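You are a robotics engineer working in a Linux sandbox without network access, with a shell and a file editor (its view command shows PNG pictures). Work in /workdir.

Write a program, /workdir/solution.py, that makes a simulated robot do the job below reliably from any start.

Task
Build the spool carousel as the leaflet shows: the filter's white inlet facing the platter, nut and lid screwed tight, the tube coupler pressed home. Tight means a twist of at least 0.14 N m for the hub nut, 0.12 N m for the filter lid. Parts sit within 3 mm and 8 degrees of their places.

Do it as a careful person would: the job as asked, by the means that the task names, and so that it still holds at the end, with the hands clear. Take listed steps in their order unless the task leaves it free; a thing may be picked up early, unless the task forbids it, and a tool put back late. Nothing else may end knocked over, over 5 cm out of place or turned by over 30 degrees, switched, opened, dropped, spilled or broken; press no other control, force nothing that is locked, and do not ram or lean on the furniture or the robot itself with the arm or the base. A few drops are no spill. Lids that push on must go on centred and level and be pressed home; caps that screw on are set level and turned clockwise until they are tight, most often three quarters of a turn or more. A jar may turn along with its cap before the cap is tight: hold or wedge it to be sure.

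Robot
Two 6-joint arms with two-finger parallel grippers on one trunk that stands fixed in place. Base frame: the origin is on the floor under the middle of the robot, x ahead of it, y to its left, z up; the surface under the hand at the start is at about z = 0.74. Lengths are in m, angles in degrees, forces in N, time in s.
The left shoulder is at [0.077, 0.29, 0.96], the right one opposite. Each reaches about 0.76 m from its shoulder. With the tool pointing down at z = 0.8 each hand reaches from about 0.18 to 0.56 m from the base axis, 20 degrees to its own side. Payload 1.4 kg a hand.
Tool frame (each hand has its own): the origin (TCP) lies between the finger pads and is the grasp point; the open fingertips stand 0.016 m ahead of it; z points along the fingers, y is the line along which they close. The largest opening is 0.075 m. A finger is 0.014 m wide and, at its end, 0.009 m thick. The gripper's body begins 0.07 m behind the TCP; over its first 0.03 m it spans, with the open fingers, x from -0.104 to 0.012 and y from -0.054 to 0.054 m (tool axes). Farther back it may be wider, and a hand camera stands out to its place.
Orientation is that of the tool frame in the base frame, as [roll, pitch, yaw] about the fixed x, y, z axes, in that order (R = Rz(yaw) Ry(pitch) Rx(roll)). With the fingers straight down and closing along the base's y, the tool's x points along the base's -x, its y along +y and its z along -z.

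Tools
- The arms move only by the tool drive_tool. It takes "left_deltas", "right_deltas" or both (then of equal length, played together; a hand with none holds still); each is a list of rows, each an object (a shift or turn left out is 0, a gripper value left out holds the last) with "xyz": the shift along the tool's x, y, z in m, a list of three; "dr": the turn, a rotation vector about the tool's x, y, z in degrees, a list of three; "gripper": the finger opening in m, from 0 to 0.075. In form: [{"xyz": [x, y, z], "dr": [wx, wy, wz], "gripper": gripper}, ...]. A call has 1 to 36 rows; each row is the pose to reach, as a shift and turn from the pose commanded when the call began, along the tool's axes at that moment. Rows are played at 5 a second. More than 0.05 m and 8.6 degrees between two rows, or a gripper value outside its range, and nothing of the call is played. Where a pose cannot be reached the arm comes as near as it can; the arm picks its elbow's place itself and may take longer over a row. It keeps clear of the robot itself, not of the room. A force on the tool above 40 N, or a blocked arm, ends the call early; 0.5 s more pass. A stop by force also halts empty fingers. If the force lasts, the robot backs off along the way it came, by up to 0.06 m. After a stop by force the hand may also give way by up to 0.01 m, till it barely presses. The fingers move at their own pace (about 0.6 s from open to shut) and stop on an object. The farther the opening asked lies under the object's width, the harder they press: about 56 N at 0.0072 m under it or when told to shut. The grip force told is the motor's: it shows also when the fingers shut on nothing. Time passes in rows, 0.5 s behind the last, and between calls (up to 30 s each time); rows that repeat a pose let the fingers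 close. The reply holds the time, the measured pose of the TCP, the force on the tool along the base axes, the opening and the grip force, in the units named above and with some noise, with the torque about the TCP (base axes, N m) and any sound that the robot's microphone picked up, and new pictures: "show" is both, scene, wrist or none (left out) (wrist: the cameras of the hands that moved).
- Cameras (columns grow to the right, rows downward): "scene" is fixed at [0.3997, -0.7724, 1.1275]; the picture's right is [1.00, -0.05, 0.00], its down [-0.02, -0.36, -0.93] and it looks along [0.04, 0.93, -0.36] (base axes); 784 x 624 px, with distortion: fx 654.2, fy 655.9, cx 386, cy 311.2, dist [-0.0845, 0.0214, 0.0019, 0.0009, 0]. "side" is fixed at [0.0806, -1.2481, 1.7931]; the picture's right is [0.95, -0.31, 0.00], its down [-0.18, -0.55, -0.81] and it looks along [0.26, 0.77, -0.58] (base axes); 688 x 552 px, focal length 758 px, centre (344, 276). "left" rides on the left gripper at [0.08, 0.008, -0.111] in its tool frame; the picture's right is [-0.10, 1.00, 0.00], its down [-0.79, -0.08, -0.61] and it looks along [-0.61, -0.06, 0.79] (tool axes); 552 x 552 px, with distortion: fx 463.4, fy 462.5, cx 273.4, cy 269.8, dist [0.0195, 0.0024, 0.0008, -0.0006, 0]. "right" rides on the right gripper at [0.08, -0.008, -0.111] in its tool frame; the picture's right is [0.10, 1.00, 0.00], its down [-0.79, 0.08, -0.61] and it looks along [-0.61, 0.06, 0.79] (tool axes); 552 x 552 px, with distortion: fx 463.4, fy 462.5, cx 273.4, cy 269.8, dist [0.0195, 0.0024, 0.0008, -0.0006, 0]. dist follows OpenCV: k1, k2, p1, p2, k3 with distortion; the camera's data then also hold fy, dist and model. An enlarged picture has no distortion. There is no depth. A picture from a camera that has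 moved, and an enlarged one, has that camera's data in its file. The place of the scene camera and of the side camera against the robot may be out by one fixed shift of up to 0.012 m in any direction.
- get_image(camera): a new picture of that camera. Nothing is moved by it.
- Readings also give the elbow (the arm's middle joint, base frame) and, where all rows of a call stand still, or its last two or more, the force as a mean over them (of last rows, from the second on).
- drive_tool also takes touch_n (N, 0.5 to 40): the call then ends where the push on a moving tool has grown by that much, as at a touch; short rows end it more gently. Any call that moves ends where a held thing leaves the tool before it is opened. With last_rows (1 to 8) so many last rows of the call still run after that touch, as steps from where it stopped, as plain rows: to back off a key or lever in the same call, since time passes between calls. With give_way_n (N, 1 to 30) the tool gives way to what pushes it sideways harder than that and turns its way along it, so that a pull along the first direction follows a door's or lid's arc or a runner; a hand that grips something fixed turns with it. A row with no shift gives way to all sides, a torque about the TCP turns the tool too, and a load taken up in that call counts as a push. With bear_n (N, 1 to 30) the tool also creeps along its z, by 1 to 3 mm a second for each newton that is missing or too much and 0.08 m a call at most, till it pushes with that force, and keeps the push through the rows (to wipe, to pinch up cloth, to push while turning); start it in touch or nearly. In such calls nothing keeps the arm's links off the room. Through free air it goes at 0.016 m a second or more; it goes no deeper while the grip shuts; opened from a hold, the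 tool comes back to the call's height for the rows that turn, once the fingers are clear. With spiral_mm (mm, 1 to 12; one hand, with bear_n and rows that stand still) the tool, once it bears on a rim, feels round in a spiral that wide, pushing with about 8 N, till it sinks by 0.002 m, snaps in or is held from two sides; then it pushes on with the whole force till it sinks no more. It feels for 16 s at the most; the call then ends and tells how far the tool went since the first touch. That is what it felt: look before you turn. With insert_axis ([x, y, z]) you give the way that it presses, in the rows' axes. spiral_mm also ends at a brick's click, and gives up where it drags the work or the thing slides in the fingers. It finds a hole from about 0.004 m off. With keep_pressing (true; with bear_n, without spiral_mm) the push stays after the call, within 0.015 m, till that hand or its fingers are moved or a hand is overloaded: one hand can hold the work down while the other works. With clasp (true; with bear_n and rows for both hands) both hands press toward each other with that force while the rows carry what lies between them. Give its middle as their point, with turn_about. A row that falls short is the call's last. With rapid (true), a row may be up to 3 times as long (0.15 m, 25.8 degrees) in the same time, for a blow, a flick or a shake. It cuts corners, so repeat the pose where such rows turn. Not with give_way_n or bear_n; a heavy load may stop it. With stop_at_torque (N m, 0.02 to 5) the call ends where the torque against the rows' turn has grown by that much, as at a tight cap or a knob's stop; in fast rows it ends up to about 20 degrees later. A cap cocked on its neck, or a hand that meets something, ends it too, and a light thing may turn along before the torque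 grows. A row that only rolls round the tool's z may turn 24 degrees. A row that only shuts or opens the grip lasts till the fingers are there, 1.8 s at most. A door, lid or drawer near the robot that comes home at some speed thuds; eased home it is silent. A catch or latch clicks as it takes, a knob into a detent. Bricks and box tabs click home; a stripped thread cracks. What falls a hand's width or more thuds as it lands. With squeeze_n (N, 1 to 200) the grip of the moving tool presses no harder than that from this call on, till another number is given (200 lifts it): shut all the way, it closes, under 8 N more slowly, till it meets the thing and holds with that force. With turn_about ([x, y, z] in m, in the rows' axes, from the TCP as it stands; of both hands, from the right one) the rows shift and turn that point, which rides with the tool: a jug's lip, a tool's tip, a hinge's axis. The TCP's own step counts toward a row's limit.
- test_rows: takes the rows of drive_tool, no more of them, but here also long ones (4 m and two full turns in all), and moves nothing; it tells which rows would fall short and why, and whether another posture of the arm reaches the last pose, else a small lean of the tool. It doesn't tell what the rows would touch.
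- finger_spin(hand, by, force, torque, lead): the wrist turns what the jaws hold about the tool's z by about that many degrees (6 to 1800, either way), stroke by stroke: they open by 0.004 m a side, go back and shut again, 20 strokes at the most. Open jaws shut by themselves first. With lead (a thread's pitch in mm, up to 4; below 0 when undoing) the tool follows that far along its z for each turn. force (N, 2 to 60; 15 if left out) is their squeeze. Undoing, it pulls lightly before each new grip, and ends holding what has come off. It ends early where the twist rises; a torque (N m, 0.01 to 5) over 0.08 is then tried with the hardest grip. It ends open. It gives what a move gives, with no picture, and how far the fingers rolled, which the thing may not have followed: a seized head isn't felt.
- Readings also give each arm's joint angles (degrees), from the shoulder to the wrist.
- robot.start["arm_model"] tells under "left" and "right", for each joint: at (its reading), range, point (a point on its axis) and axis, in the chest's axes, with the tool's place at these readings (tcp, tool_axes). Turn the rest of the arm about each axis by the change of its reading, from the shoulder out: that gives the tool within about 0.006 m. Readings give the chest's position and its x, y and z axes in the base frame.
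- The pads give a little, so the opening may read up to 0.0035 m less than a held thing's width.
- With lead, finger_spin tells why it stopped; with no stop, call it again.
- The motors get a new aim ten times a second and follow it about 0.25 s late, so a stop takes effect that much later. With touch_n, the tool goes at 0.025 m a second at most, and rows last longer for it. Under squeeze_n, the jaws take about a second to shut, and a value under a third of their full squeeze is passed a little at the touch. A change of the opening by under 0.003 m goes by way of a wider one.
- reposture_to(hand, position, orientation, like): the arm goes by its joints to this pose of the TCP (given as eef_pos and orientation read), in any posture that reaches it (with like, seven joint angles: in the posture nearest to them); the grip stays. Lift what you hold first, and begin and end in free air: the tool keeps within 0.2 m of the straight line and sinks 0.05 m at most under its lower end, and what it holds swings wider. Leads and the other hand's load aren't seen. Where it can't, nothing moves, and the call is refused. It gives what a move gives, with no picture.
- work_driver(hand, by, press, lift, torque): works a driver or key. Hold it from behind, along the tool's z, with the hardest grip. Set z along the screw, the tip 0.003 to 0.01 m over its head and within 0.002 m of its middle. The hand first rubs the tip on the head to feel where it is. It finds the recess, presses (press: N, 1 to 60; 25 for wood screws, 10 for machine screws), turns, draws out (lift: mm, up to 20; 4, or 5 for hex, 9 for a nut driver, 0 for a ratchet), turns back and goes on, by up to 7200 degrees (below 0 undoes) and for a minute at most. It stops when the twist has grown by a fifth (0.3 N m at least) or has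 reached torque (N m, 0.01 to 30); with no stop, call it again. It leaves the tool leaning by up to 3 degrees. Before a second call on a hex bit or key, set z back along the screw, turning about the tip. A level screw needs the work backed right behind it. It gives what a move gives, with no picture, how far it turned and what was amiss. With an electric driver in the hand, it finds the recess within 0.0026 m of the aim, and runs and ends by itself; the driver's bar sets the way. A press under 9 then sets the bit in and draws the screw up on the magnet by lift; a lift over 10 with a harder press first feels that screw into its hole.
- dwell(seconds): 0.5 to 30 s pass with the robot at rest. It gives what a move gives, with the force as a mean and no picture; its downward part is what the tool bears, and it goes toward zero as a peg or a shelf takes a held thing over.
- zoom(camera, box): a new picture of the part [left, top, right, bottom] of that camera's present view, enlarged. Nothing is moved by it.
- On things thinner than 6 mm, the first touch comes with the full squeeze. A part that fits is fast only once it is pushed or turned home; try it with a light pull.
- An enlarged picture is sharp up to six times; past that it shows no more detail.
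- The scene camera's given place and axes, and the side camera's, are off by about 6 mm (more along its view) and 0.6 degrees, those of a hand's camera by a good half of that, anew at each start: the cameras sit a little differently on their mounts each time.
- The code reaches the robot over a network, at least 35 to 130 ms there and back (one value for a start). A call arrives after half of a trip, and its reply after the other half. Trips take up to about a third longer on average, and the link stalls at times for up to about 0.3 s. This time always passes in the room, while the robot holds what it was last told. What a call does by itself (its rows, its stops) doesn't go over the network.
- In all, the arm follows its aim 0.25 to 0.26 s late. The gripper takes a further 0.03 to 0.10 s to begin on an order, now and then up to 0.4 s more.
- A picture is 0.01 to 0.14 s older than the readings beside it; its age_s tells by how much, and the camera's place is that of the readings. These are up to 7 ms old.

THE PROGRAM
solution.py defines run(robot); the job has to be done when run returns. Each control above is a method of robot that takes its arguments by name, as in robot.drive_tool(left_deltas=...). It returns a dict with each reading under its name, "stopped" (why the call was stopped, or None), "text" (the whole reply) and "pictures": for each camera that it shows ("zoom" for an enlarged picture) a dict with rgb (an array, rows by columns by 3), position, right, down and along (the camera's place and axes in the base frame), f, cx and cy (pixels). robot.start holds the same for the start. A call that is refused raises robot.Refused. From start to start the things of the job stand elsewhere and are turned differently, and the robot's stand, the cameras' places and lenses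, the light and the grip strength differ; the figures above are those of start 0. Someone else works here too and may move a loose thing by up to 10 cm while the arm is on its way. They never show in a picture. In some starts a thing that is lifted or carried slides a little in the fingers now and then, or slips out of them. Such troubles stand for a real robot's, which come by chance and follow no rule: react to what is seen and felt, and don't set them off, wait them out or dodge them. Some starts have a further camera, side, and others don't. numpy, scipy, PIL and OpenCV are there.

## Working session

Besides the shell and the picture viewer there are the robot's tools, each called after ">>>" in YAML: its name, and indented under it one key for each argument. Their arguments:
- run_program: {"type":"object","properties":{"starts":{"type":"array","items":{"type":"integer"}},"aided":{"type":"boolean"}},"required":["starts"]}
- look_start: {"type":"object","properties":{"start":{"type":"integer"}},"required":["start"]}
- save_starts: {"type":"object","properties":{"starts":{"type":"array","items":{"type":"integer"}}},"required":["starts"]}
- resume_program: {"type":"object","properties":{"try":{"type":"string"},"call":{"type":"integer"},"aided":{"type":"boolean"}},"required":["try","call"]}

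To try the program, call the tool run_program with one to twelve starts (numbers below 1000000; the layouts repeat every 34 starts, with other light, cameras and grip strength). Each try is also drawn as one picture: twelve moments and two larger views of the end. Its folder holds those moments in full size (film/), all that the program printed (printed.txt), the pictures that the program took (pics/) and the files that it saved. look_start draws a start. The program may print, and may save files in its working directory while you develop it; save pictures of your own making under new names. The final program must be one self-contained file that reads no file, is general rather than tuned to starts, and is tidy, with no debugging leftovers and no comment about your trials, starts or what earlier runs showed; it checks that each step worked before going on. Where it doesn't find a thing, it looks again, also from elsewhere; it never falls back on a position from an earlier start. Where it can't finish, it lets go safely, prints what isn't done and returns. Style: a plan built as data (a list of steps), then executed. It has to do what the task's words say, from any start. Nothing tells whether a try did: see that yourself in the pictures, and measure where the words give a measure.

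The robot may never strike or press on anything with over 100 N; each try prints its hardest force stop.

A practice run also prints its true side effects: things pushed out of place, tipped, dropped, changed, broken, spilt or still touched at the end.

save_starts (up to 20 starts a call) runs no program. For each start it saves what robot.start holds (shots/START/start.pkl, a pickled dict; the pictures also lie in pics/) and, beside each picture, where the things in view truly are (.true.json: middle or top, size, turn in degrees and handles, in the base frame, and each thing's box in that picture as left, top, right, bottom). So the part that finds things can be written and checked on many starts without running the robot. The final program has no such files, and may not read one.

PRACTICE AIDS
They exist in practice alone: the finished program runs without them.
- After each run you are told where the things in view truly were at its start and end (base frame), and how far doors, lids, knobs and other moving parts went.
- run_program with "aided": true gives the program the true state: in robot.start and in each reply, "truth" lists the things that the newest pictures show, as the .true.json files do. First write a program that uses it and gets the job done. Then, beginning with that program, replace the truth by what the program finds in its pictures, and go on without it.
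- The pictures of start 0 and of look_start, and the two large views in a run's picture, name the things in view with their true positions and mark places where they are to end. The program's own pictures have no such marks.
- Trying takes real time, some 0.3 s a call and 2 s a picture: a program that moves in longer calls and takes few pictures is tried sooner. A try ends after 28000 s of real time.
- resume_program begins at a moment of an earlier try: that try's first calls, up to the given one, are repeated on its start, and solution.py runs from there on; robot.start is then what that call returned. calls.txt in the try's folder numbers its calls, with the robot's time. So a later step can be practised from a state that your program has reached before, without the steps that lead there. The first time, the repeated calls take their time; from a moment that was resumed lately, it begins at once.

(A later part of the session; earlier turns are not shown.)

```bash
cd /workdir && cat src/g_finding.py src/d_vision.py
```

```text
# ---------------------------------------------------------------------------------------------
# Finding things
# ---------------------------------------------------------------------------------------------

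BENCH = ((0.12, 0.80), (-0.58, 0.58))
FARTHEST = 0.55
ON_THE_LEVEL = [0.01, 0.01, 1e-6, 1e-5, 1e-5, 20 * DEG]


@dataclass(eq=False)
class Thing:
    kind: str
    pose: np.ndarray

    @property
    def shape(self):
        return SHAPES[self.kind]

    @property
    def middle(self):
        return apply(self.pose, self.shape.middle)

    @property
    def top(self):
        return apply(self.pose, self.shape.corners)[:, 2].max()


def models(things, without=None):
    return [(t.shape, t.pose) for t in things if t is not without]


def on_bench(point):
    return all(low < value < high for value, (low, high) in zip(point, BENCH))


def level_grid(step, height=TABLE, bounds=BENCH):
    x, y = np.meshgrid(*(np.arange(*b, step) for b in bounds), indexing='ij')
    return np.stack([x, y, np.full_like(x, height)], -1)


def blobs(view, colour, height, areas):
    """Where patches of a colour lie, taken to be at `height`, with an area in the given range."""
    mask = cv2.morphologyEx(view.mask(colour).astype(np.uint8), cv2.MORPH_CLOSE, np.ones((5, 5), np.uint8))
    _, _, stats, centres = cv2.connectedComponentsWithStats(mask)
    found = []
    for area, centre in zip(stats[1:, cv2.CC_STAT_AREA], centres[1:]):
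        if area >= 8:
            point = view.on_level(centre, height)
            if areas[0] < area * view.pixel_size(point) ** 2 < areas[1] and on_bench(point):
                found.append(point)
    return found


def spots(view, spot, height):
    """Where a disc is brighter (or darker) than every part of a ring round it, and by how much."""
    cell, (x0, x1), (y0, y1) = min(spot.disc / 2, 2.5), *BENCH
    ground = np.array([[0, cell * MM, x0], [cell * MM, 0, y0], [0, 0, height]]) - np.outer(view.eye, UP)
    onto = view.matrix @ view.place[:3, :3].T @ ground
    size = int((y1 - y0) / MM / cell), int((x1 - x0) / MM / cell)
    inner, outer = (cv2.warpPerspective(pick(spot.sign * view.image, 2), onto, size, flags=cv2.INTER_LINEAR | cv2.WARP_INVERSE_MAP,
                                        borderValue=border) for pick, border in ((np.min, -999), (np.max, 0)))
    reach = round(spot.ring / cell)
    ring = cv2.circle(np.zeros((2 * reach + 1,) * 2, np.uint8), (reach, reach), reach, 1)
    contrast = cv2.blur(inner, (int(1.5 * spot.disc / cell) | 1,) * 2) - cv2.dilate(cv2.blur(outer, (3, 3)), ring)
    rows, columns = np.nonzero((contrast > spot.least) & (contrast == cv2.dilate(contrast, np.ones_like(ring))))
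    pixels = np.c_[columns, rows, np.ones(len(rows))] @ onto.T
    return [(view.on_level(pixel[:2] / pixel[2], height), strength)
            for pixel, strength in zip(pixels, contrast[rows, columns]) if 0 < pixel[2] < FARTHEST]


def floor_under(point, things):
    """The height of the table, or of a plate that lies above it, under a point."""
    heights = [TABLE]
    for thing in things:
        if thing.kind in ('base', 'tray', 'platter'):
            corners, local = thing.shape.solids[0].corners(), apply(inv(thing.pose), point)
            inside = ((local > corners.min(0)) & (local < corners.max(0)))[:2].all()
            if inside and (thing.kind != 'platter' or 0.017 < np.hypot(*local[:2]) < thing.shape.radius):
                heights.append(thing.pose[2, 3] + corners[:, 2].max())
    return max(heights)


def hints(view, kind, rest, things):
    """For each hint in a picture of a part that lies in the manner of `rest`: the poses that it may have."""
    shape, cue = SHAPES[kind], KINDS[kind].cue
    if kind == 'tray':
        held = [(TRAY_SEATS[t.kind][:3, 3], t.pose[:3, 3]) for t in things if t.kind in TRAY_SEATS]
        pairs = [(seat, point, bearing(other - point) - bearing(other_seat - seat))
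                 for (seat, point), (other_seat, other) in combinations(held, 2)
                 if abs(np.linalg.norm((other - point)[:2]) - np.linalg.norm(other_seat - seat)) < 0.02]
        return [[pose(p=[*point[:2], TABLE]) @ spin(angle + turn * DEG) @ pose(p=[*-seat[:2], 0]) for turn in range(-8, 9, 4)]
                for seat, point, angle in pairs[:1]]
    if isinstance(cue, Spot):
        mark = apply(rest, UP * cue.height * MM)
        points = [point for point, _ in spots(view, cue, TABLE + mark[2])]
    else:
        coloured = shape.colours == cue
        mark, area = apply(rest, shape.dots[coloured].mean(0)), shape.area * coloured.mean()
        points = blobs(view, cue, TABLE + mark[2], (0.05 * area, 0.75 * area))
    period = shape.period if rest[2, 2] > 0.9 else np.pi if len(shape.solids) == 1 else 2 * np.pi
    turns = np.arange(-16, 17, 4) * DEG if kind == 'leaflet' else np.arange(1e-6, period + 2e-6, min(period / 2, 0.006 / shape.size) or 1)
    found = []
    for point in points:
        floor = TABLE if kind in TRAY_SEATS and rest is KINDS[kind].rests[0] else floor_under(point, things)
        point = view.on_level(view.project(point), floor + mark[2])
        if view.shows(point[None] + UP * 0.002, models(things)).all():
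            found.append([pose(p=[*point[:2], floor]) @ spin(turn) @ pose(p=[*-mark[:2], 0]) @ rest for turn in turns])
    return found


def in_the_way(view, shape, T, things):
    """The models of those things that may hide some of a shape, or of what is just round it."""
    sight = apply(T, shape.middle) - view.eye
    return models(t for t in things for aside in [t.middle - view.eye]
                  if aside @ aside - (aside @ unit(sight)) ** 2 < (t.shape.size + shape.size + 0.015) ** 2)


def spill(view, shape, T, colour, others):
    """The share of the ground just round a shape that has the shape's colour."""
    middle = apply(T, shape.middle)
    reach = np.linalg.norm((apply(T, shape.corners) - middle)[:, :2], axis=1).max()
    ring = middle + polar(reach + 5 * MM, np.arange(24) * 15 * DEG, 0.0)
    return view.share(colour, ring, others + [(shape, T)])


def best_guess(view, kind, guesses, things, reach=0.012):
    """The (score, pose) of the best of some guesses at a part's pose. A true find scores about 0.6."""
    shape, cue = SHAPES[kind], KINDS[kind].cue
    others = in_the_way(view, shape, guesses[0], things)
    if cue in HUES and kind != 'leaflet' and spill(view, shape, guesses[0], cue, others) > 0.3:
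        return 0.0, guesses[0]
    shares = np.array([colour_share(view, shape, T, others) for T in guesses[::4]]).repeat(4)
    tried = [slide(view, shape, T, reach, others) for T, share in zip(guesses, shares) if share > max(0.3, 0.6 * shares.max())]
    T, edges = max(tried, key=lambda pair: pair[1] * (0.5 + colour_share(view, shape, pair[0], others)), default=(guesses[0], 0.0))
    if edges > 0.3:
        T = fit_edges([view], shape, T, ON_THE_LEVEL, 3 * MM, others).pose
        edges = slide(view, shape, T, 0, others)[1]
    return edges * colour_share(view, shape, T, others), T


def glints(view, things):
    """The (score, pose) of each likely ball in a picture. From afar its outline is too faint to go by."""
    glint, found, circle = KINDS['ball'].cue, [], polar(1.0, np.arange(16) * 22.5 * DEG, 0.0)
    for point, contrast in spots(view, glint, TABLE + glint.height * MM):
        floor = floor_under(point, things)
        point = view.on_level(view.project(point), floor + glint.height * MM)
        T = pose(p=[*point[:2], floor])
        others = in_the_way(view, SHAPES['ball'], T, things)
        if view.shows(np.r_[[point], point + 0.002 * circle], others).all() and view.share('steel', point + 0.006 * circle, others) > 0.75:
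            found.append((min(contrast / 55, 1) * min(0.3 + view.share('table', point + 0.022 * circle, others), 1), T))
    return found


def likeness(view, kind, T, others):
    """How much a part's surface looks as it should in an enlarged picture, from 0 to 1. A ball's is mottled."""
    if kind != 'ball':
        return colour_share(view, SHAPES[kind], T, others)
    count, facing = np.arange(150), view.place[:3, :3].T
    points = polar(np.sqrt(count / 150) * 6 * MM, count * 2.4, 0.0)[:, None] + polar(0.25 * MM, np.arange(6) * 60 * DEG, 0.0)
    patches = view.sample(view.image, view.project(apply(T, SHAPES[kind].middle) + points @ facing))
    return min(np.median(patches.std(1).mean(1)) / 6.5, 1)


def sightings(view, kind, rest, things):
    if kind == 'ball':
        return glints(view, things)
    return [best_guess(view, kind, guesses, things) for guesses in hints(view, kind, rest, things)]


def taken(point, things):
    """Whether a loose part is already known to lie at a point."""
    return any(np.linalg.norm((t.middle - point)[:2]) < t.shape.radius + 0.004 for t in things if KINDS.get(t.kind, Kind('')).width)


def search(views, kind, things):
    """The (score, pose) of each place at which the pictures agree on a part of some kind, the best first."""
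    shape, found = SHAPES[kind], []
    for rest in KINDS[kind].rests:
        marks = [(score, T, view) for view in views for score, T in sightings(view, kind, rest, things) if score > 0.15]
        marks = [mark for mark in marks if not taken(apply(mark[1], shape.middle), things)]
        marks.sort(key=lambda mark: -mark[0] / mark[2].pixel_size(mark[1][:3, 3]) ** 0.5)
        while marks:
            _, T, best = marks[0]
            near = [np.linalg.norm(apply(mark[1], shape.middle) - apply(T, shape.middle)) < 0.014 for mark in marks]
            scores = {view: score for score, _, view in reversed([m for m, n in zip(marks, near) if n])}
            marks = [m for m, n in zip(marks, near) if not n]
            dots, limit = apply(T, shape.dots[::10]), min(1.6 * best.pixel_size(T[:3, 3]), FARTHEST / best.focus[0])
            for view in views:
                if view.pixel_size(T[:3, 3]) < limit and view.shows(dots, in_the_way(view, shape, T, things)).mean() > 0.9:
                    scores.setdefault(view, 0.0)
            found.append((np.mean(sorted(scores.values())[-3:]) * (1 - 0.1 / len(scores)) * (1 if rest[2, 2] > 0.9 or kind == 'felt' else 0.7), T))
        if kind != 'felt' and any(score > 0.55 for score, _ in found):
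            break
    return sorted(found, key=lambda pair: -pair[0])


def find_base(view, others=lambda T: ()):
    """Searches a picture for the base by its orange socket, allowing for an uncalibrated camera."""
    shape, best = SHAPES['base'], None
    loose = [0.03] * 3 + [4 * DEG] * 3
    for point in blobs(view, 'orange', TABLE + 0.016, (120e-6, 1400e-6)):
        guesses = [pose(rot(UP * a), [*point[:2], TABLE]) @ at(-120) for a in np.arange(0, 360, 7.5) * DEG]
        shares = [colour_share(view, shape, T, others(T)) for T in guesses]
        for i in np.argsort(shares)[::-1][:3]:
            if shares[i] > 0.55:
                T = slide(view, shape, guesses[i], 0.012, others(guesses[i]))[0]
                for start in (10 * MM, 3 * MM):
                    fit = fit_edges([view], shape, T, loose, start, others(T))
                    T = fit.pose
                if fit.share > 0.55 and fit.seen > 120 and (best is None or fit.share > best.share):
                    best = fit
    return best


def find_wall(views):
    """How far to the left the table's grey gives way to the wall's warmer tint."""
    grid = level_grid(0.004, bounds=((0.32, 0.72), (0.34, 0.70)))[::3]
    rise, count = np.zeros(grid.shape[1] - 8), np.zeros(grid.shape[1] - 8)
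    for view in views:
        red, _, blue = np.moveaxis(view.sample(view.image, view.project(grid)), -1, 0)
        tint = np.where(view.shows(grid.reshape(-1, 3)).reshape(red.shape), (red - blue) / (red + blue + 1), np.nan)
        steps = np.clip(tint[:, 8:] - tint[:, :-8], -0.02, 0.02)
        rise, count = rise + np.nansum(steps, 0), count + np.isfinite(steps).sum(0)
    return grid[0, np.convolve(rise / (count + 5), np.ones(7), 'same').argmax() + 4, 1]


def find_clutter(views, things):
    """Boxes round the coloured things that are not of the kit."""
    cells = level_grid(0.005, TABLE + 0.01)
    votes = np.zeros(cells.shape[:2])
    for view in views:
        pixels = view.project(cells)
        inside = ((pixels > 0) & (pixels < view.size - 1)).all(-1)
        u, v = pixels[inside].round().astype(int).T
        votes[inside] += view.mask('vivid')[v, u] - 1.0 * view.mask('table')[v, u]
    known = Room([box for t in things for box in footprints(t.shape, t.pose)], wall=1.0).distance(cells - UP * 0.009)
    count, labels = cv2.connectedComponents(((votes > 0) & (known > 0.015)).astype(np.uint8))
    patches = [cells[labels == k][:, :2].astype(np.float32) for k in range(1, count)]
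    return [(*centre, angle * DEG, size[0] / 2, size[1] / 2, 0.005, TABLE + 0.03)
            for centre, size, angle in (cv2.minAreaRect(patch) for patch in patches if len(patch) >= 4)]


# ---------------------------------------------------------------------------------------------
# Pictures
# ---------------------------------------------------------------------------------------------

GREY = 170
HUES = {'red': (350, 372), 'orange': (12, 33), 'yellow': (33, 62), 'green': (85, 145),
        'teal': (150, 190), 'blue': (198, 238), 'pink': (315, 350)}


class View:
    """A picture, its lens, the camera's pose, and the (shape, pose) pairs that hide things in it."""

    def __init__(self, picture, place=None, blockers=(), white=(1, 1, 1)):
        self.rgb, self.blockers = np.asarray(picture['rgb']), list(blockers)
        self.focus = np.array([picture['f'], picture.get('fy', picture['f'])], float)
        self.centre = np.array([picture['cx'], picture['cy']], float)
        self.matrix = np.r_[np.c_[np.diag(self.focus), self.centre], [UP]]
        self.lens = np.array(picture.get('dist', np.zeros(5)), float)
        u, _, v = np.linalg.svd(np.array([picture['right'], picture['down'], picture['along']]).T)
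        self.told = pose(u @ v, picture['position'])
        self.place = self.told if place is None else place
        self.image = 22 * np.sqrt(cv2.GaussianBlur((self.rgb / np.array(white)).astype(np.float32), (0, 0), 0.6))
        self.size = np.array(self.rgb.shape[1::-1])
        self.cache = {}

    @property
    def balanced(self):
        return np.square(self.image / 22)

    @property
    def enlarged(self):
        return self.focus[0] > 1.2 * self.size[0]

    @property
    def eye(self):
        return self.place[:3, 3]

    def project(self, points):
        local = (points - self.eye) @ self.place[:3, :3]
        x, y = (local[..., k] / np.maximum(local[..., 2], 1e-3) for k in (0, 1))
        k1, k2, p1, p2, k3 = self.lens
        r2 = np.minimum(x * x + y * y, 2.0)
        gain = 1 + r2 * (k1 + r2 * (k2 + r2 * k3))
        bent = [x * gain + 2 * p1 * x * y + p2 * (r2 + 2 * x * x), y * gain + p1 * (r2 + 2 * y * y) + 2 * p2 * x * y]
        return np.stack(bent, -1) * self.focus + self.centre

    def ray(self, pixel):
        x, y = cv2.undistortPoints(np.array([[pixel]], float), self.matrix, self.lens)[0, 0]
        return self.place[:3, :3] @ [x, y, 1]

    def on_level(self, pixel, height):
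        ray = self.ray(pixel)
        return self.eye + ray * (height - self.eye[2]) / min(ray[2], -1e-3)

    def pixel_size(self, point):
        return max((point - self.eye) @ self.place[:3, 2], 0.01) / self.focus[0]

    def shows(self, points, others=(), border=3):
        """Which points lie in the picture and are not hidden."""
        pixels = self.project(points)
        seen = ((pixels > border) & (pixels < self.size - 1 - border)).all(1)
        for shape, T in self.blockers + list(others):
            if seen.any():
                seen[seen] = ~shape.blocks((points[seen] - T[:3, 3]) @ T[:3, :3], (self.eye - T[:3, 3]) @ T[:3, :3])
        return seen

    def mask(self, colour):
        """The pixels of a colour; 'dark' and 'pale' are the greys below and above the table's."""
        if not self.cache:
            hue, saturation, value = cv2.split(cv2.cvtColor(self.balanced, cv2.COLOR_RGB2HSV))
            grey = (saturation < 0.36) | (value < 30)
            level = np.percentile(value[grey], 75) if grey.any() else 255
            coloured = (saturation > 0.3) & (value > 30)
            self.cache = {name: ((hue - low) % 360 < high - low) & coloured for name, (low, high) in HUES.items()}
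            self.cache.update(dark=(grey & (value < 0.62 * level)), pale=grey & (value > 0.4 * level), steel=grey,
                              table=grey & (value > 0.62 * level), vivid=(saturation > 0.5) & (value > 70))
        return self.cache[colour]

    def share(self, colour, points, others=()):
        """The share of those points that the picture shows which have some colour."""
        u, v = self.project(points[self.shows(points, others)]).round().astype(int).T
        return self.mask(colour)[v, u].sum() / (len(u) + 1)

    def sample(self, image, pixels):
        pixels = pixels.astype(np.float32)
        return cv2.remap(image, pixels[..., 0], pixels[..., 1], cv2.INTER_LINEAR, borderMode=cv2.BORDER_REPLICATE)

    def steps(self, pixels, normals, reach):
        """Offsets and strengths of the three sharpest steps along each normal."""
        along = np.arange(-reach - 1, reach + 1.01, 0.5)
        line = pixels[:, None] + normals[:, None] * along[:, None]
        aside = normals[:, None, ::-1] * [1.5, -1.5]
        profile = sum(self.sample(self.image, line + k * aside) for k in (-1, 0, 1)) / 3
        slope = np.linalg.norm(profile[:, 2:] - profile[:, :-2], axis=2) / 3 ** 0.5
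        before, here, after = slope[:, :-2], slope[:, 1:-1], slope[:, 2:]
        peaks = np.where((here > before) & (here >= after), here, 0)
        offsets = along[2:-2] + 0.25 * (before - after) / np.minimum(before - 2 * here + after, -1e-6)
        best = np.argsort(-peaks, 1)[:, :3]
        return np.take_along_axis(offsets, best, 1), np.take_along_axis(peaks, best, 1)


def outline(view, shape, T, others=()):
    """The visible edges of a shape, in its own frame."""
    points, tangents, weights = shape.edges(apply(inv(T), view.eye))
    seen = view.shows(apply(T, points), others)
    return points[seen], tangents[seen], weights[seen]


def edge_pixels(view, T, points, tangents):
    pixels = view.project(apply(T, points))
    return pixels, unit(view.project(apply(T, points + 1e-4 * tangents)) - pixels)[:, ::-1] * [1, -1]


def colour_share(view, shape, T, others=()):
    """The share of a shape's visible surface that has the right colour in the picture."""
    dots, colours = shape.skin(apply(inv(T), view.eye))
    dots = apply(T, dots)
    seen = view.shows(dots, others)
    (u, v), colours = view.project(dots[seen]).round().astype(int).T, colours[seen]
    return sum(view.mask(c)[v, u][colours == c].sum() for c in set(colours)) / (len(u) + 1)


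def slides(view, shape, T, reach, others=(), count=1):
    """Slides a shape level by up to `reach`. Gives the (pose, score) of the places where its edges fit best."""
    points, tangents, weights = outline(view, shape, T, others)
    if len(points) < 12:
        return [(T, 0.0)]
    middle = apply(T, shape.middle)
    size = view.pixel_size(middle)
    cell, blur, faint = (max(reach / 25, 0.3 * MM), 0.6, 8) if view.enlarged else (max(reach / 14, 0.5 * MM), 0.8, 25)
    shrink = int(max(1, round(min(cell, shape.radius / 8) / size)))
    span = int(np.clip(reach / size / shrink, 2, 40))
    if ('slopes', shrink) not in view.cache:
        view.mask('dark')
        small = cv2.resize(view.image, None, fx=1 / shrink, fy=1 / shrink, interpolation=cv2.INTER_AREA)
        dx, dy = (cv2.Sobel(cv2.GaussianBlur(small, (0, 0), blur), -1, *d) / 8 for d in ((1, 0), (0, 1)))
        turned = np.stack([(dx * dx - dy * dy).mean(2), (2 * dx * dy).mean(2)])
        view.cache['slopes', shrink] = np.pad(turned / (np.hypot(*turned) + faint), ((0, 0), (40, 42), (40, 42)))
    slopes = view.cache['slopes', shrink]
    every = 1 + len(points) // 200
    pixels, normals = edge_pixels(view, T, points[::every], tangents[::every])
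    cells = ((pixels + 0.5) / shrink).astype(int) + 40 - span
    windows = np.lib.stride_tricks.sliding_window_view(slopes, (2 * span + 1,) * 2, (1, 2))[:, cells[:, 1], cells[:, 0]]
    doubled = np.stack([normals[:, 0] ** 2 - normals[:, 1] ** 2, 2 * normals.prod(1)]) * weights[::every]
    scores = np.einsum('cn,cnij->ij', doubled, windows) / (weights[::every].sum() + 6)
    peaks, found = np.argwhere(scores == cv2.dilate(scores, np.ones((3, 3), np.uint8))), []
    for row, column in peaks[np.argsort(-scores[tuple(peaks.T)])[:count]]:
        ray = view.ray(view.project(middle) + (np.array([column, row]) - span) * shrink)
        level = ray[2] < -0.3 * np.linalg.norm(ray)
        depth = (middle[2] - view.eye[2]) / ray[2] if level else size * view.focus[0]
        found.append((shifted(T, view.eye + ray * depth - middle), scores[row, column]))
    return found


def slide(view, shape, T, reach, others=()):
    return slides(view, shape, T, reach, others)[0]


@dataclass
class Fit:
    """A pose found in pictures, with the information behind it and the share of its edges that were found."""
    pose: np.ndarray
    info: np.ndarray
    share: float
    seen: float


def fit_edges(views, shape, T, spread, start=2 * MM, others=(), prior=None):
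    """Fits a shape's edges to pictures. `spread` is how far the pose may lie from `prior` (T if left out)."""
    prior = T if prior is None else prior
    stiffness = np.diag(1.0 / np.square(spread)) if np.ndim(spread) == 1 else np.linalg.inv(spread)
    for turn, scale in enumerate((1, 0.7, 0.5, 0.35, 0.2, 0.1, 0.05, 0, 0)):
        if turn % 3 == 0:
            outlines = [outline(view, shape, T, others) for view in views]
        info, pull, found, seen = np.zeros((6, 6)), np.zeros(6), 0.0, 0.0
        for view, (points, tangents, weights) in zip(views, outlines):
            if len(points) < 6:
                continue
            size = view.pixel_size(apply(T, shape.middle))
            width = max(start * scale / size, 0.9, 0.2 * MM / size)
            pixels, normals = edge_pixels(view, T, points, tangents)
            offsets, strengths = view.steps(pixels, normals, np.ceil(2 * width))
            merit = np.where(strengths > 2, np.minimum(strengths, 15), 0) * np.exp(-0.5 * (offsets / width) ** 2)
            best = np.arange(len(points)), merit.argmax(1)
            miss, trust = offsets[best], np.clip((strengths[best] - 2) / 5, 0, 1)
            world = apply(T, points)
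            local = apply(inv(view.place), world)
            across = np.c_[normals, -(normals * local[:, :2]).sum(1) / local[:, 2]] * view.focus[0] / local[:, 2:]
            across = across @ view.place[:3, :3].T
            J = np.c_[across, np.cross(world - T[:3, 3], across)]
            weight = weights * trust / (1 + (miss / (0.45 * width)) ** 2) ** 2 * min(1, 50 / weights.sum())
            weight = weight / (0.35 * width) ** 2
            info += J.T @ (J * weight[:, None])
            pull += J.T @ (weight * miss)
            found += (weights * trust * (abs(miss) < 0.8 * width)).sum()
            seen += weights.sum()
        T = nudged(T, np.linalg.solve(info + stiffness, pull + stiffness @ difference(prior, T)))
    return Fit(T, info, found / (seen + 1e-9), seen)


def best_fit(view, shape, tried, spread, others=(), prior=None):
    """Fits a shape from the most promising of some (pose, score) pairs."""
    fits = []
    for T, _ in sorted(tried, key=lambda pair: -pair[1])[:4]:
        fits.append(fit_edges([view], shape, T, spread, 1.5 * MM, others, prior))
        if fits[-1].share > 0.8:
            break
    return max(fits, key=lambda fit: fit.share)
```

```bash
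cd /workdir; cat dev/an16.py; cat dev/an14.py; cat dev/harness.py; ls runs | tail -20
```

```text
from lib import *
log=lambda *a:None
def refine(b,views,thing,start):
    shape=thing.shape;dots=apply(thing.pose,shape.dots[::10]);others=models(b.things,thing)
    good=sorted([v for v in views if v.shows(dots).mean()>.6],key=lambda v:v.pixel_size(thing.middle))[:4]
    guesses=[start]+[slide(v,shape,start,.015,others)[0] for v in good]
    fits=[fit_edges(good,shape,T,ON_THE_LEVEL,3*MM,others) for T in guesses]
    f=max(fits,key=lambda f:f.share);return f,len(good)
for run in sys.argv[1:]:
    b=Fitter(Replay(run),PLAN);V=[];ts=b.take_stock
    def spy(views): V.extend(views);ts(views)
    b.take_stock=spy;b.prepare();TR=truth(run,b.base.pose)
    p,q=[next(T for n,T,_ in TR if n==k)[:3,3] for k in('post','bearing')];TR.append(('tray',pose(p=[*p[:2],TABLE])@spin(bearing(p-q))@at(0,-27.5),0))
    def err(t,T): 
        c=[T[:2,3]-X[:2,3] for n,X,_ in TR if n==t.kind];return min(c,key=np.linalg.norm)/MM
    o=[]
    for k in('tray','post','bearing','washer'):
        t=b.all(k)[0];t0=time.time();f,n=refine(b,V,t,t.pose);o.append(f'{k} {err(t,t.pose).round(0)}->{err(t,f.pose).round(0)} {f.share:.2f}/{n} {time.time()-t0:.1f}s');t.pose=f.pose
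    print(run,' '.join(o),flush=True)
from lib import *
class R: pass
def bench_of(s):
    st=pickle.load(open(f'/workdir/shots/{s}/start.pkl','rb'));r=R();r.start=st
    b=Fitter(r,PLAN);th=json.load(open(f'/workdir/shots/{s}/pics/000_scene.true.json'))['things']
    for t in th:
        k=NAMES.get(t['name']);T=pose(rot(UP*t['yaw']*DEG),[*t['centre'][:2],t['foot_top_z'][0]])
        if k=='base': T=T@at(-34)
        if k=='housing': T=T@at(4)
        if k: b.things.append(Thing(k,T))
    b.built=b.all('base');p,q=b.all('post')[0].pose[:3,3],b.all('bearing')[0].pose[:3,3]
    b.things.append(Thing('tray',pose(p=[*p[:2],TABLE])@spin(bearing(p-q))@at(0,-27.5)))
    v=View(st['pictures']['scene']);v.mask('dark');c=search([v],'leaflet',b.things) 
    P=[x for x in blobs(v,'teal',TABLE+.044,(3e-4,4e-3)) if x[0]>.55 and x[1]<.12]
    L=min(P,key=lambda x:x[1]) if P else None
    if L is not None: b.things.append(Thing('leaflet',pose(p=[L[0],L[1],TABLE])))
    b.clutter=[];b.wall=.56
    return b,L
if __name__=='__main__':
  for s in map(int,sys.argv[1:]) if sys.argv[1:] else range(34):
    b,L=bench_of(s);out=[]
    for step in PLAN[:15]:
        if not b.loose(step.kind): continue
        seat=b.seat(step);o=[(*b.choose(p,seat,b.arms),p) for p in b.loose(step.kind)];c,arm,g,p=min(o,key=lambda x:x[0])
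        if c>6.5:
            T=p.pose@g;out.append(f'{step.kind} {c:.1f} {arm.name[0]} {tool_text(T)[3:]} q3 {arm.true.inverse(T)[2]/DEG:.0f}' if c<99 else f'{step.kind} INF {p.pose[:2,3]}')
        p.pose=seat.pose;b.built.append(p)
    print(s,None if L is None else L[:2],' | '.join(out),flush=True)
"""development-only wrapper: records every call so that a run can be replayed offline"""
import pickle,time,os,json,glob,cv2,numpy as np
class Rec:
    def __init__(s,robot):
        s._r=robot;s.start=robot.start;s.Refused=robot.Refused;s.n=0;s.f=open('rec.pkl','wb');s.real=0;s._dump(('start',{},robot.start))
    def _dump(s,e):
        r=e[2]
        if isinstance(r,dict):
            r=dict(r);r['pictures']={k:dict(p,rgb=cv2.imencode('.png',np.asarray(p['rgb']),[cv2.IMWRITE_PNG_COMPRESSION,1])[1]) for k,p in r.get('pictures',{}).items()}
        pickle.dump((e[0],e[1],r),s.f);s.f.flush()
    def __getattr__(s,name):
        if name.startswith('_'): raise AttributeError(name)
        def call(**kw):
            t=time.time()
            try: r=getattr(s._r,name)(**kw)
            except s.Refused as e: s._dump((name,kw,str(e)));raise
            s.real+=time.time()-t;s.n+=1;s._dump((name,kw,r));return r
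        return call
def read(run,pics=True):
    f=open(glob.glob(f'/workdir/runs/{run}/rec.pkl')[0] if '_' in run else glob.glob(f'/workdir/runs/{run}*/rec.pkl')[0],'rb')
    while True:
        try: e=pickle.load(f)
        except EOFError: return
        if isinstance(e[2],dict) and pics:
            for p in e[2]['pictures'].values(): p['rgb']=cv2.imdecode(p['rgb'],1)
        yield e
class End(BaseException): pass
class Replay:
    class Refused(Exception): pass
    def __init__(s,run,upto=10**9,skip=0):
        s.it=read(run);s.start=next(s.it)[2];s.n=0;s.upto=upto;s.real=0
        for _ in range(skip): e=next(s.it);s.n+=1
    def __getattr__(s,name):
        if name.startswith('_'): raise AttributeError(name)
        def call(**kw):
            e=next(s.it,None)
            if e is None or s.n>=s.upto: raise End('end')
            if e[0]!=name: raise End(f'diverged at {s.n+1}: {name} vs {e[0]}')
            if isinstance(e[2],str): raise s.Refused(e[2])
            s.n+=1;return e[2]
        return call
016_start3
017_start3
017_start5
018_start3
019_start0
019_start10
019_start3
019_start7
020_start0
020_start10
020_start14
020_start21
020_start3
020_start7
021_start10
022_start10
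022_start21
022_start3
022_start5
022_start7
```

```bash
cd /workdir && sed -n 1,190p src/a_geometry.py
```

```text
"""Builds the spool carousel with two soft arms that are guided by their hand cameras.

The arms first calibrate themselves on the carousel's base plate and survey the table. Then the
steps of PLAN are carried out in order: each part is found, picked up, measured in the fingers,
lined up with its place, put there and checked in a fresh picture.

Lengths are in metres and angles in radians unless a name or a docstring says otherwise.
"""
from collections import Counter
from contextlib import suppress
from dataclasses import dataclass, replace
from itertools import combinations, product

import cv2
import numpy as np
from scipy.optimize import least_squares
from scipy.spatial import ConvexHull
from scipy.spatial.transform import Rotation

MM = 1e-3
DEG = np.pi / 180
TABLE = 0.74
UP = np.array([0.0, 0.0, 1.0])


class Trouble(Exception):
    """Something did not go as it should; the step may be tried again."""


# ---------------------------------------------------------------------------------------------
# Poses
# ---------------------------------------------------------------------------------------------

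def rot(vector):
    """Rotation matrix of a rotation vector."""
    return cv2.Rodrigues(np.array(vector, float))[0]


def rotvec(R):
    return Rotation.from_matrix(R[:3, :3]).as_rotvec()


def pose(R=None, p=(0, 0, 0)):
    T = np.eye(4)
    if R is not None:
        T[:3, :3] = R
    T[:3, 3] = p
    return T


def inv(T):
    return pose(T[:3, :3].T, -T[:3, :3].T @ T[:3, 3])


def apply(T, points):
    return np.asarray(points, float) @ T[:3, :3].T + T[:3, 3]


def unit(v):
    return v / (np.sqrt(np.einsum('...i,...i', v, v))[..., None] + 1e-12)


def spin(angle):
    return pose(rot(UP * angle))


def shifted(T, shift):
    return pose(T[:3, :3], T[:3, 3] + shift)


def raised(T, height):
    return shifted(T, UP * height)


def nudged(T, step):
    """T shifted by step[:3] and turned about its own origin by step[3:], both along outer axes."""
    return pose(rot(step[3:]) @ T[:3, :3], T[:3, 3] + step[:3])


def difference(T, origin):
    """The step that nudges `origin` into T."""
    return np.r_[T[:3, 3] - origin[:3, 3], rotvec(T[:3, :3] @ origin[:3, :3].T)]


def heading(T):
    return np.arctan2(T[1, 0] - T[0, 1], T[0, 0] + T[1, 1])


def bearing(vector):
    return np.arctan2(vector[1], vector[0])


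def wrap(angle, period=2 * np.pi):
    return (angle + period / 2) % period - period / 2


def angle_between(a, b):
    return np.arccos(np.clip(unit(a) @ unit(b), -1, 1))


def swing(a, b):
    """The smallest rotation that turns direction a into direction b."""
    return rot(unit(np.cross(a, b)) * angle_between(a, b))


def apart(A, B):
    """Distance between two poses, seen from above."""
    return np.linalg.norm(A[:2, 3] - B[:2, 3])


def tool_pose(point, yaw, pitch):
    """Fingers down, closing level; a positive pitch points them towards `yaw`, away from the camera."""
    return pose(rot(UP * yaw) @ rot([0, -pitch, 0]) @ np.diag([-1.0, 1.0, -1.0]), point)


# ---------------------------------------------------------------------------------------------
# Kinematics
# ---------------------------------------------------------------------------------------------

LIMITS = np.array([[-148, 173], [-88, 118], [2, 175], [-88, 88], [2, 178], [-118, 118]]) * DEG


class Chain:
    """The six joints of one arm; `side` is 1 for the left arm and -1 for the right one.

    `stand` and `hand` are the steps by which the shoulder and the hand sit off their nominal places.
    """

    def __init__(self, side, stand=(0.0,) * 6, hand=(0.0,) * 6):
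        self.side = side
        self.shoulder = np.array([0.06, 0.3 * side, 0.96])
        self.stand = nudged(pose(p=self.shoulder), stand) @ pose(p=-self.shoulder)
        self.hand = nudged(np.eye(4), hand)
        self.points = self.shoulder + np.array([
            [0, 0, -0.0409], [0.02, 0, 0], [0.02, 0, 0.264], [-0.04, 0, 0.509],
            [-0.0795, 0, 0.583], [-0.04, -0.0353 * side, 0.583]])
        self.axes = np.array([[0, 0, -side], [0, 1, 0], [0, 1, 0], [0, 1, 0], [-side, 0, 0], [0, 1, 0]], float)
        self.tool = pose([[1, 0, 0], [0, 0, -side], [0, side, 0]], self.shoulder + [0.004, -0.1663 * side, 0.583])

    def frames(self, q):
        """The tool's pose, and a point and the direction of each joint's axis."""
        T, points, axes = self.stand, [], []
        for point, axis, angle in zip(self.points, self.axes, q):
            points.append(apply(T, point))
            axes.append(T[:3, :3] @ axis)
            R = rot(axis * angle)
            T = T @ pose(R, point - R @ point)
        return T @ self.tool @ self.hand, np.array(points), np.array(axes)

    def forward(self, q):
        return self.frames(q)[0]

    def jacobian(self, q, point):
        _, points, axes = self.frames(q)
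        return np.r_[np.cross(axes, point - points).T, axes.T]

    def gravity(self, q):
        """Rough torque of the arm's own weight on each joint."""
        T, points, axes = self.frames(q)
        centres = np.array([points[0], (points[1] + points[2]) / 2, (points[2] + points[3]) / 2,
                            points[4], points[5], apply(T, [-0.044, 0, -0.08])])
        weights = np.outer([0, 1.4, 1.0, 0.45, 0.35, 0.7], -9.81 * UP)
        return np.array([axes[j] @ np.cross(centres[j:] - points[j], weights[j:]).sum(0) for j in range(6)])

    def inverse(self, T):
        """Joint angles for one tool pose or for an array of them; NaN where it is out of reach."""
        T = inv(self.stand) @ T @ inv(self.hand)
        R = T[..., :3, :3]
        wrist = T[..., :3, 3] - R @ [0.044, 0, 0.1663] - self.shoulder
        azimuth = np.arctan2(wrist[..., 1], wrist[..., 0])
        c, s = np.cos(azimuth)[..., None], np.sin(azimuth)[..., None]
        out, across, up = c * R[..., 0, :] + s * R[..., 1, :], c * R[..., 1, :] - s * R[..., 0, :], R[..., 2, :]
        q5 = np.arccos(np.clip(-self.side * across[..., 2], -1, 1))
        slope = np.arctan2(out[..., 2], up[..., 2])
        u = np.hypot(wrist[..., 0], wrist[..., 1]) - 0.02 - 0.074 * np.sin(slope)
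        w = wrist[..., 2] - 0.074 * np.cos(slope)
        upper, fore, crank = 0.264, np.hypot(0.06, 0.245), np.arctan2(0.06, 0.245)
        cosine = (u * u + w * w - upper ** 2 - fore ** 2) / (2 * upper * fore)
        bend = np.arccos(np.where(abs(cosine) <= 1, cosine, np.nan))
        q2 = np.arctan2(u, w) - np.arctan2(fore * np.sin(bend), upper + fore * np.cos(bend))
        x_out = np.cos(slope) * out[..., 0] - np.sin(slope) * up[..., 0]
        x_up = np.sin(slope) * out[..., 0] + np.cos(slope) * up[..., 0]
        q6 = np.arctan2(-self.side * np.sin(q5) * across[..., 0] - np.cos(q5) * x_up, x_out)
        return np.stack([-self.side * azimuth, q2, bend + crank, wrap(slope - q2 - bend - crank), q5, q6], -1)

    @staticmethod
    def room(q):
        """How far the joints are from their limits and from a straight elbow."""
        margin = np.minimum(q - LIMITS[:, 0], LIMITS[:, 1] - q).min(-1)
        return np.nan_to_num(np.minimum(margin, q[..., 2] - 24 * DEG), nan=-1.0)
```

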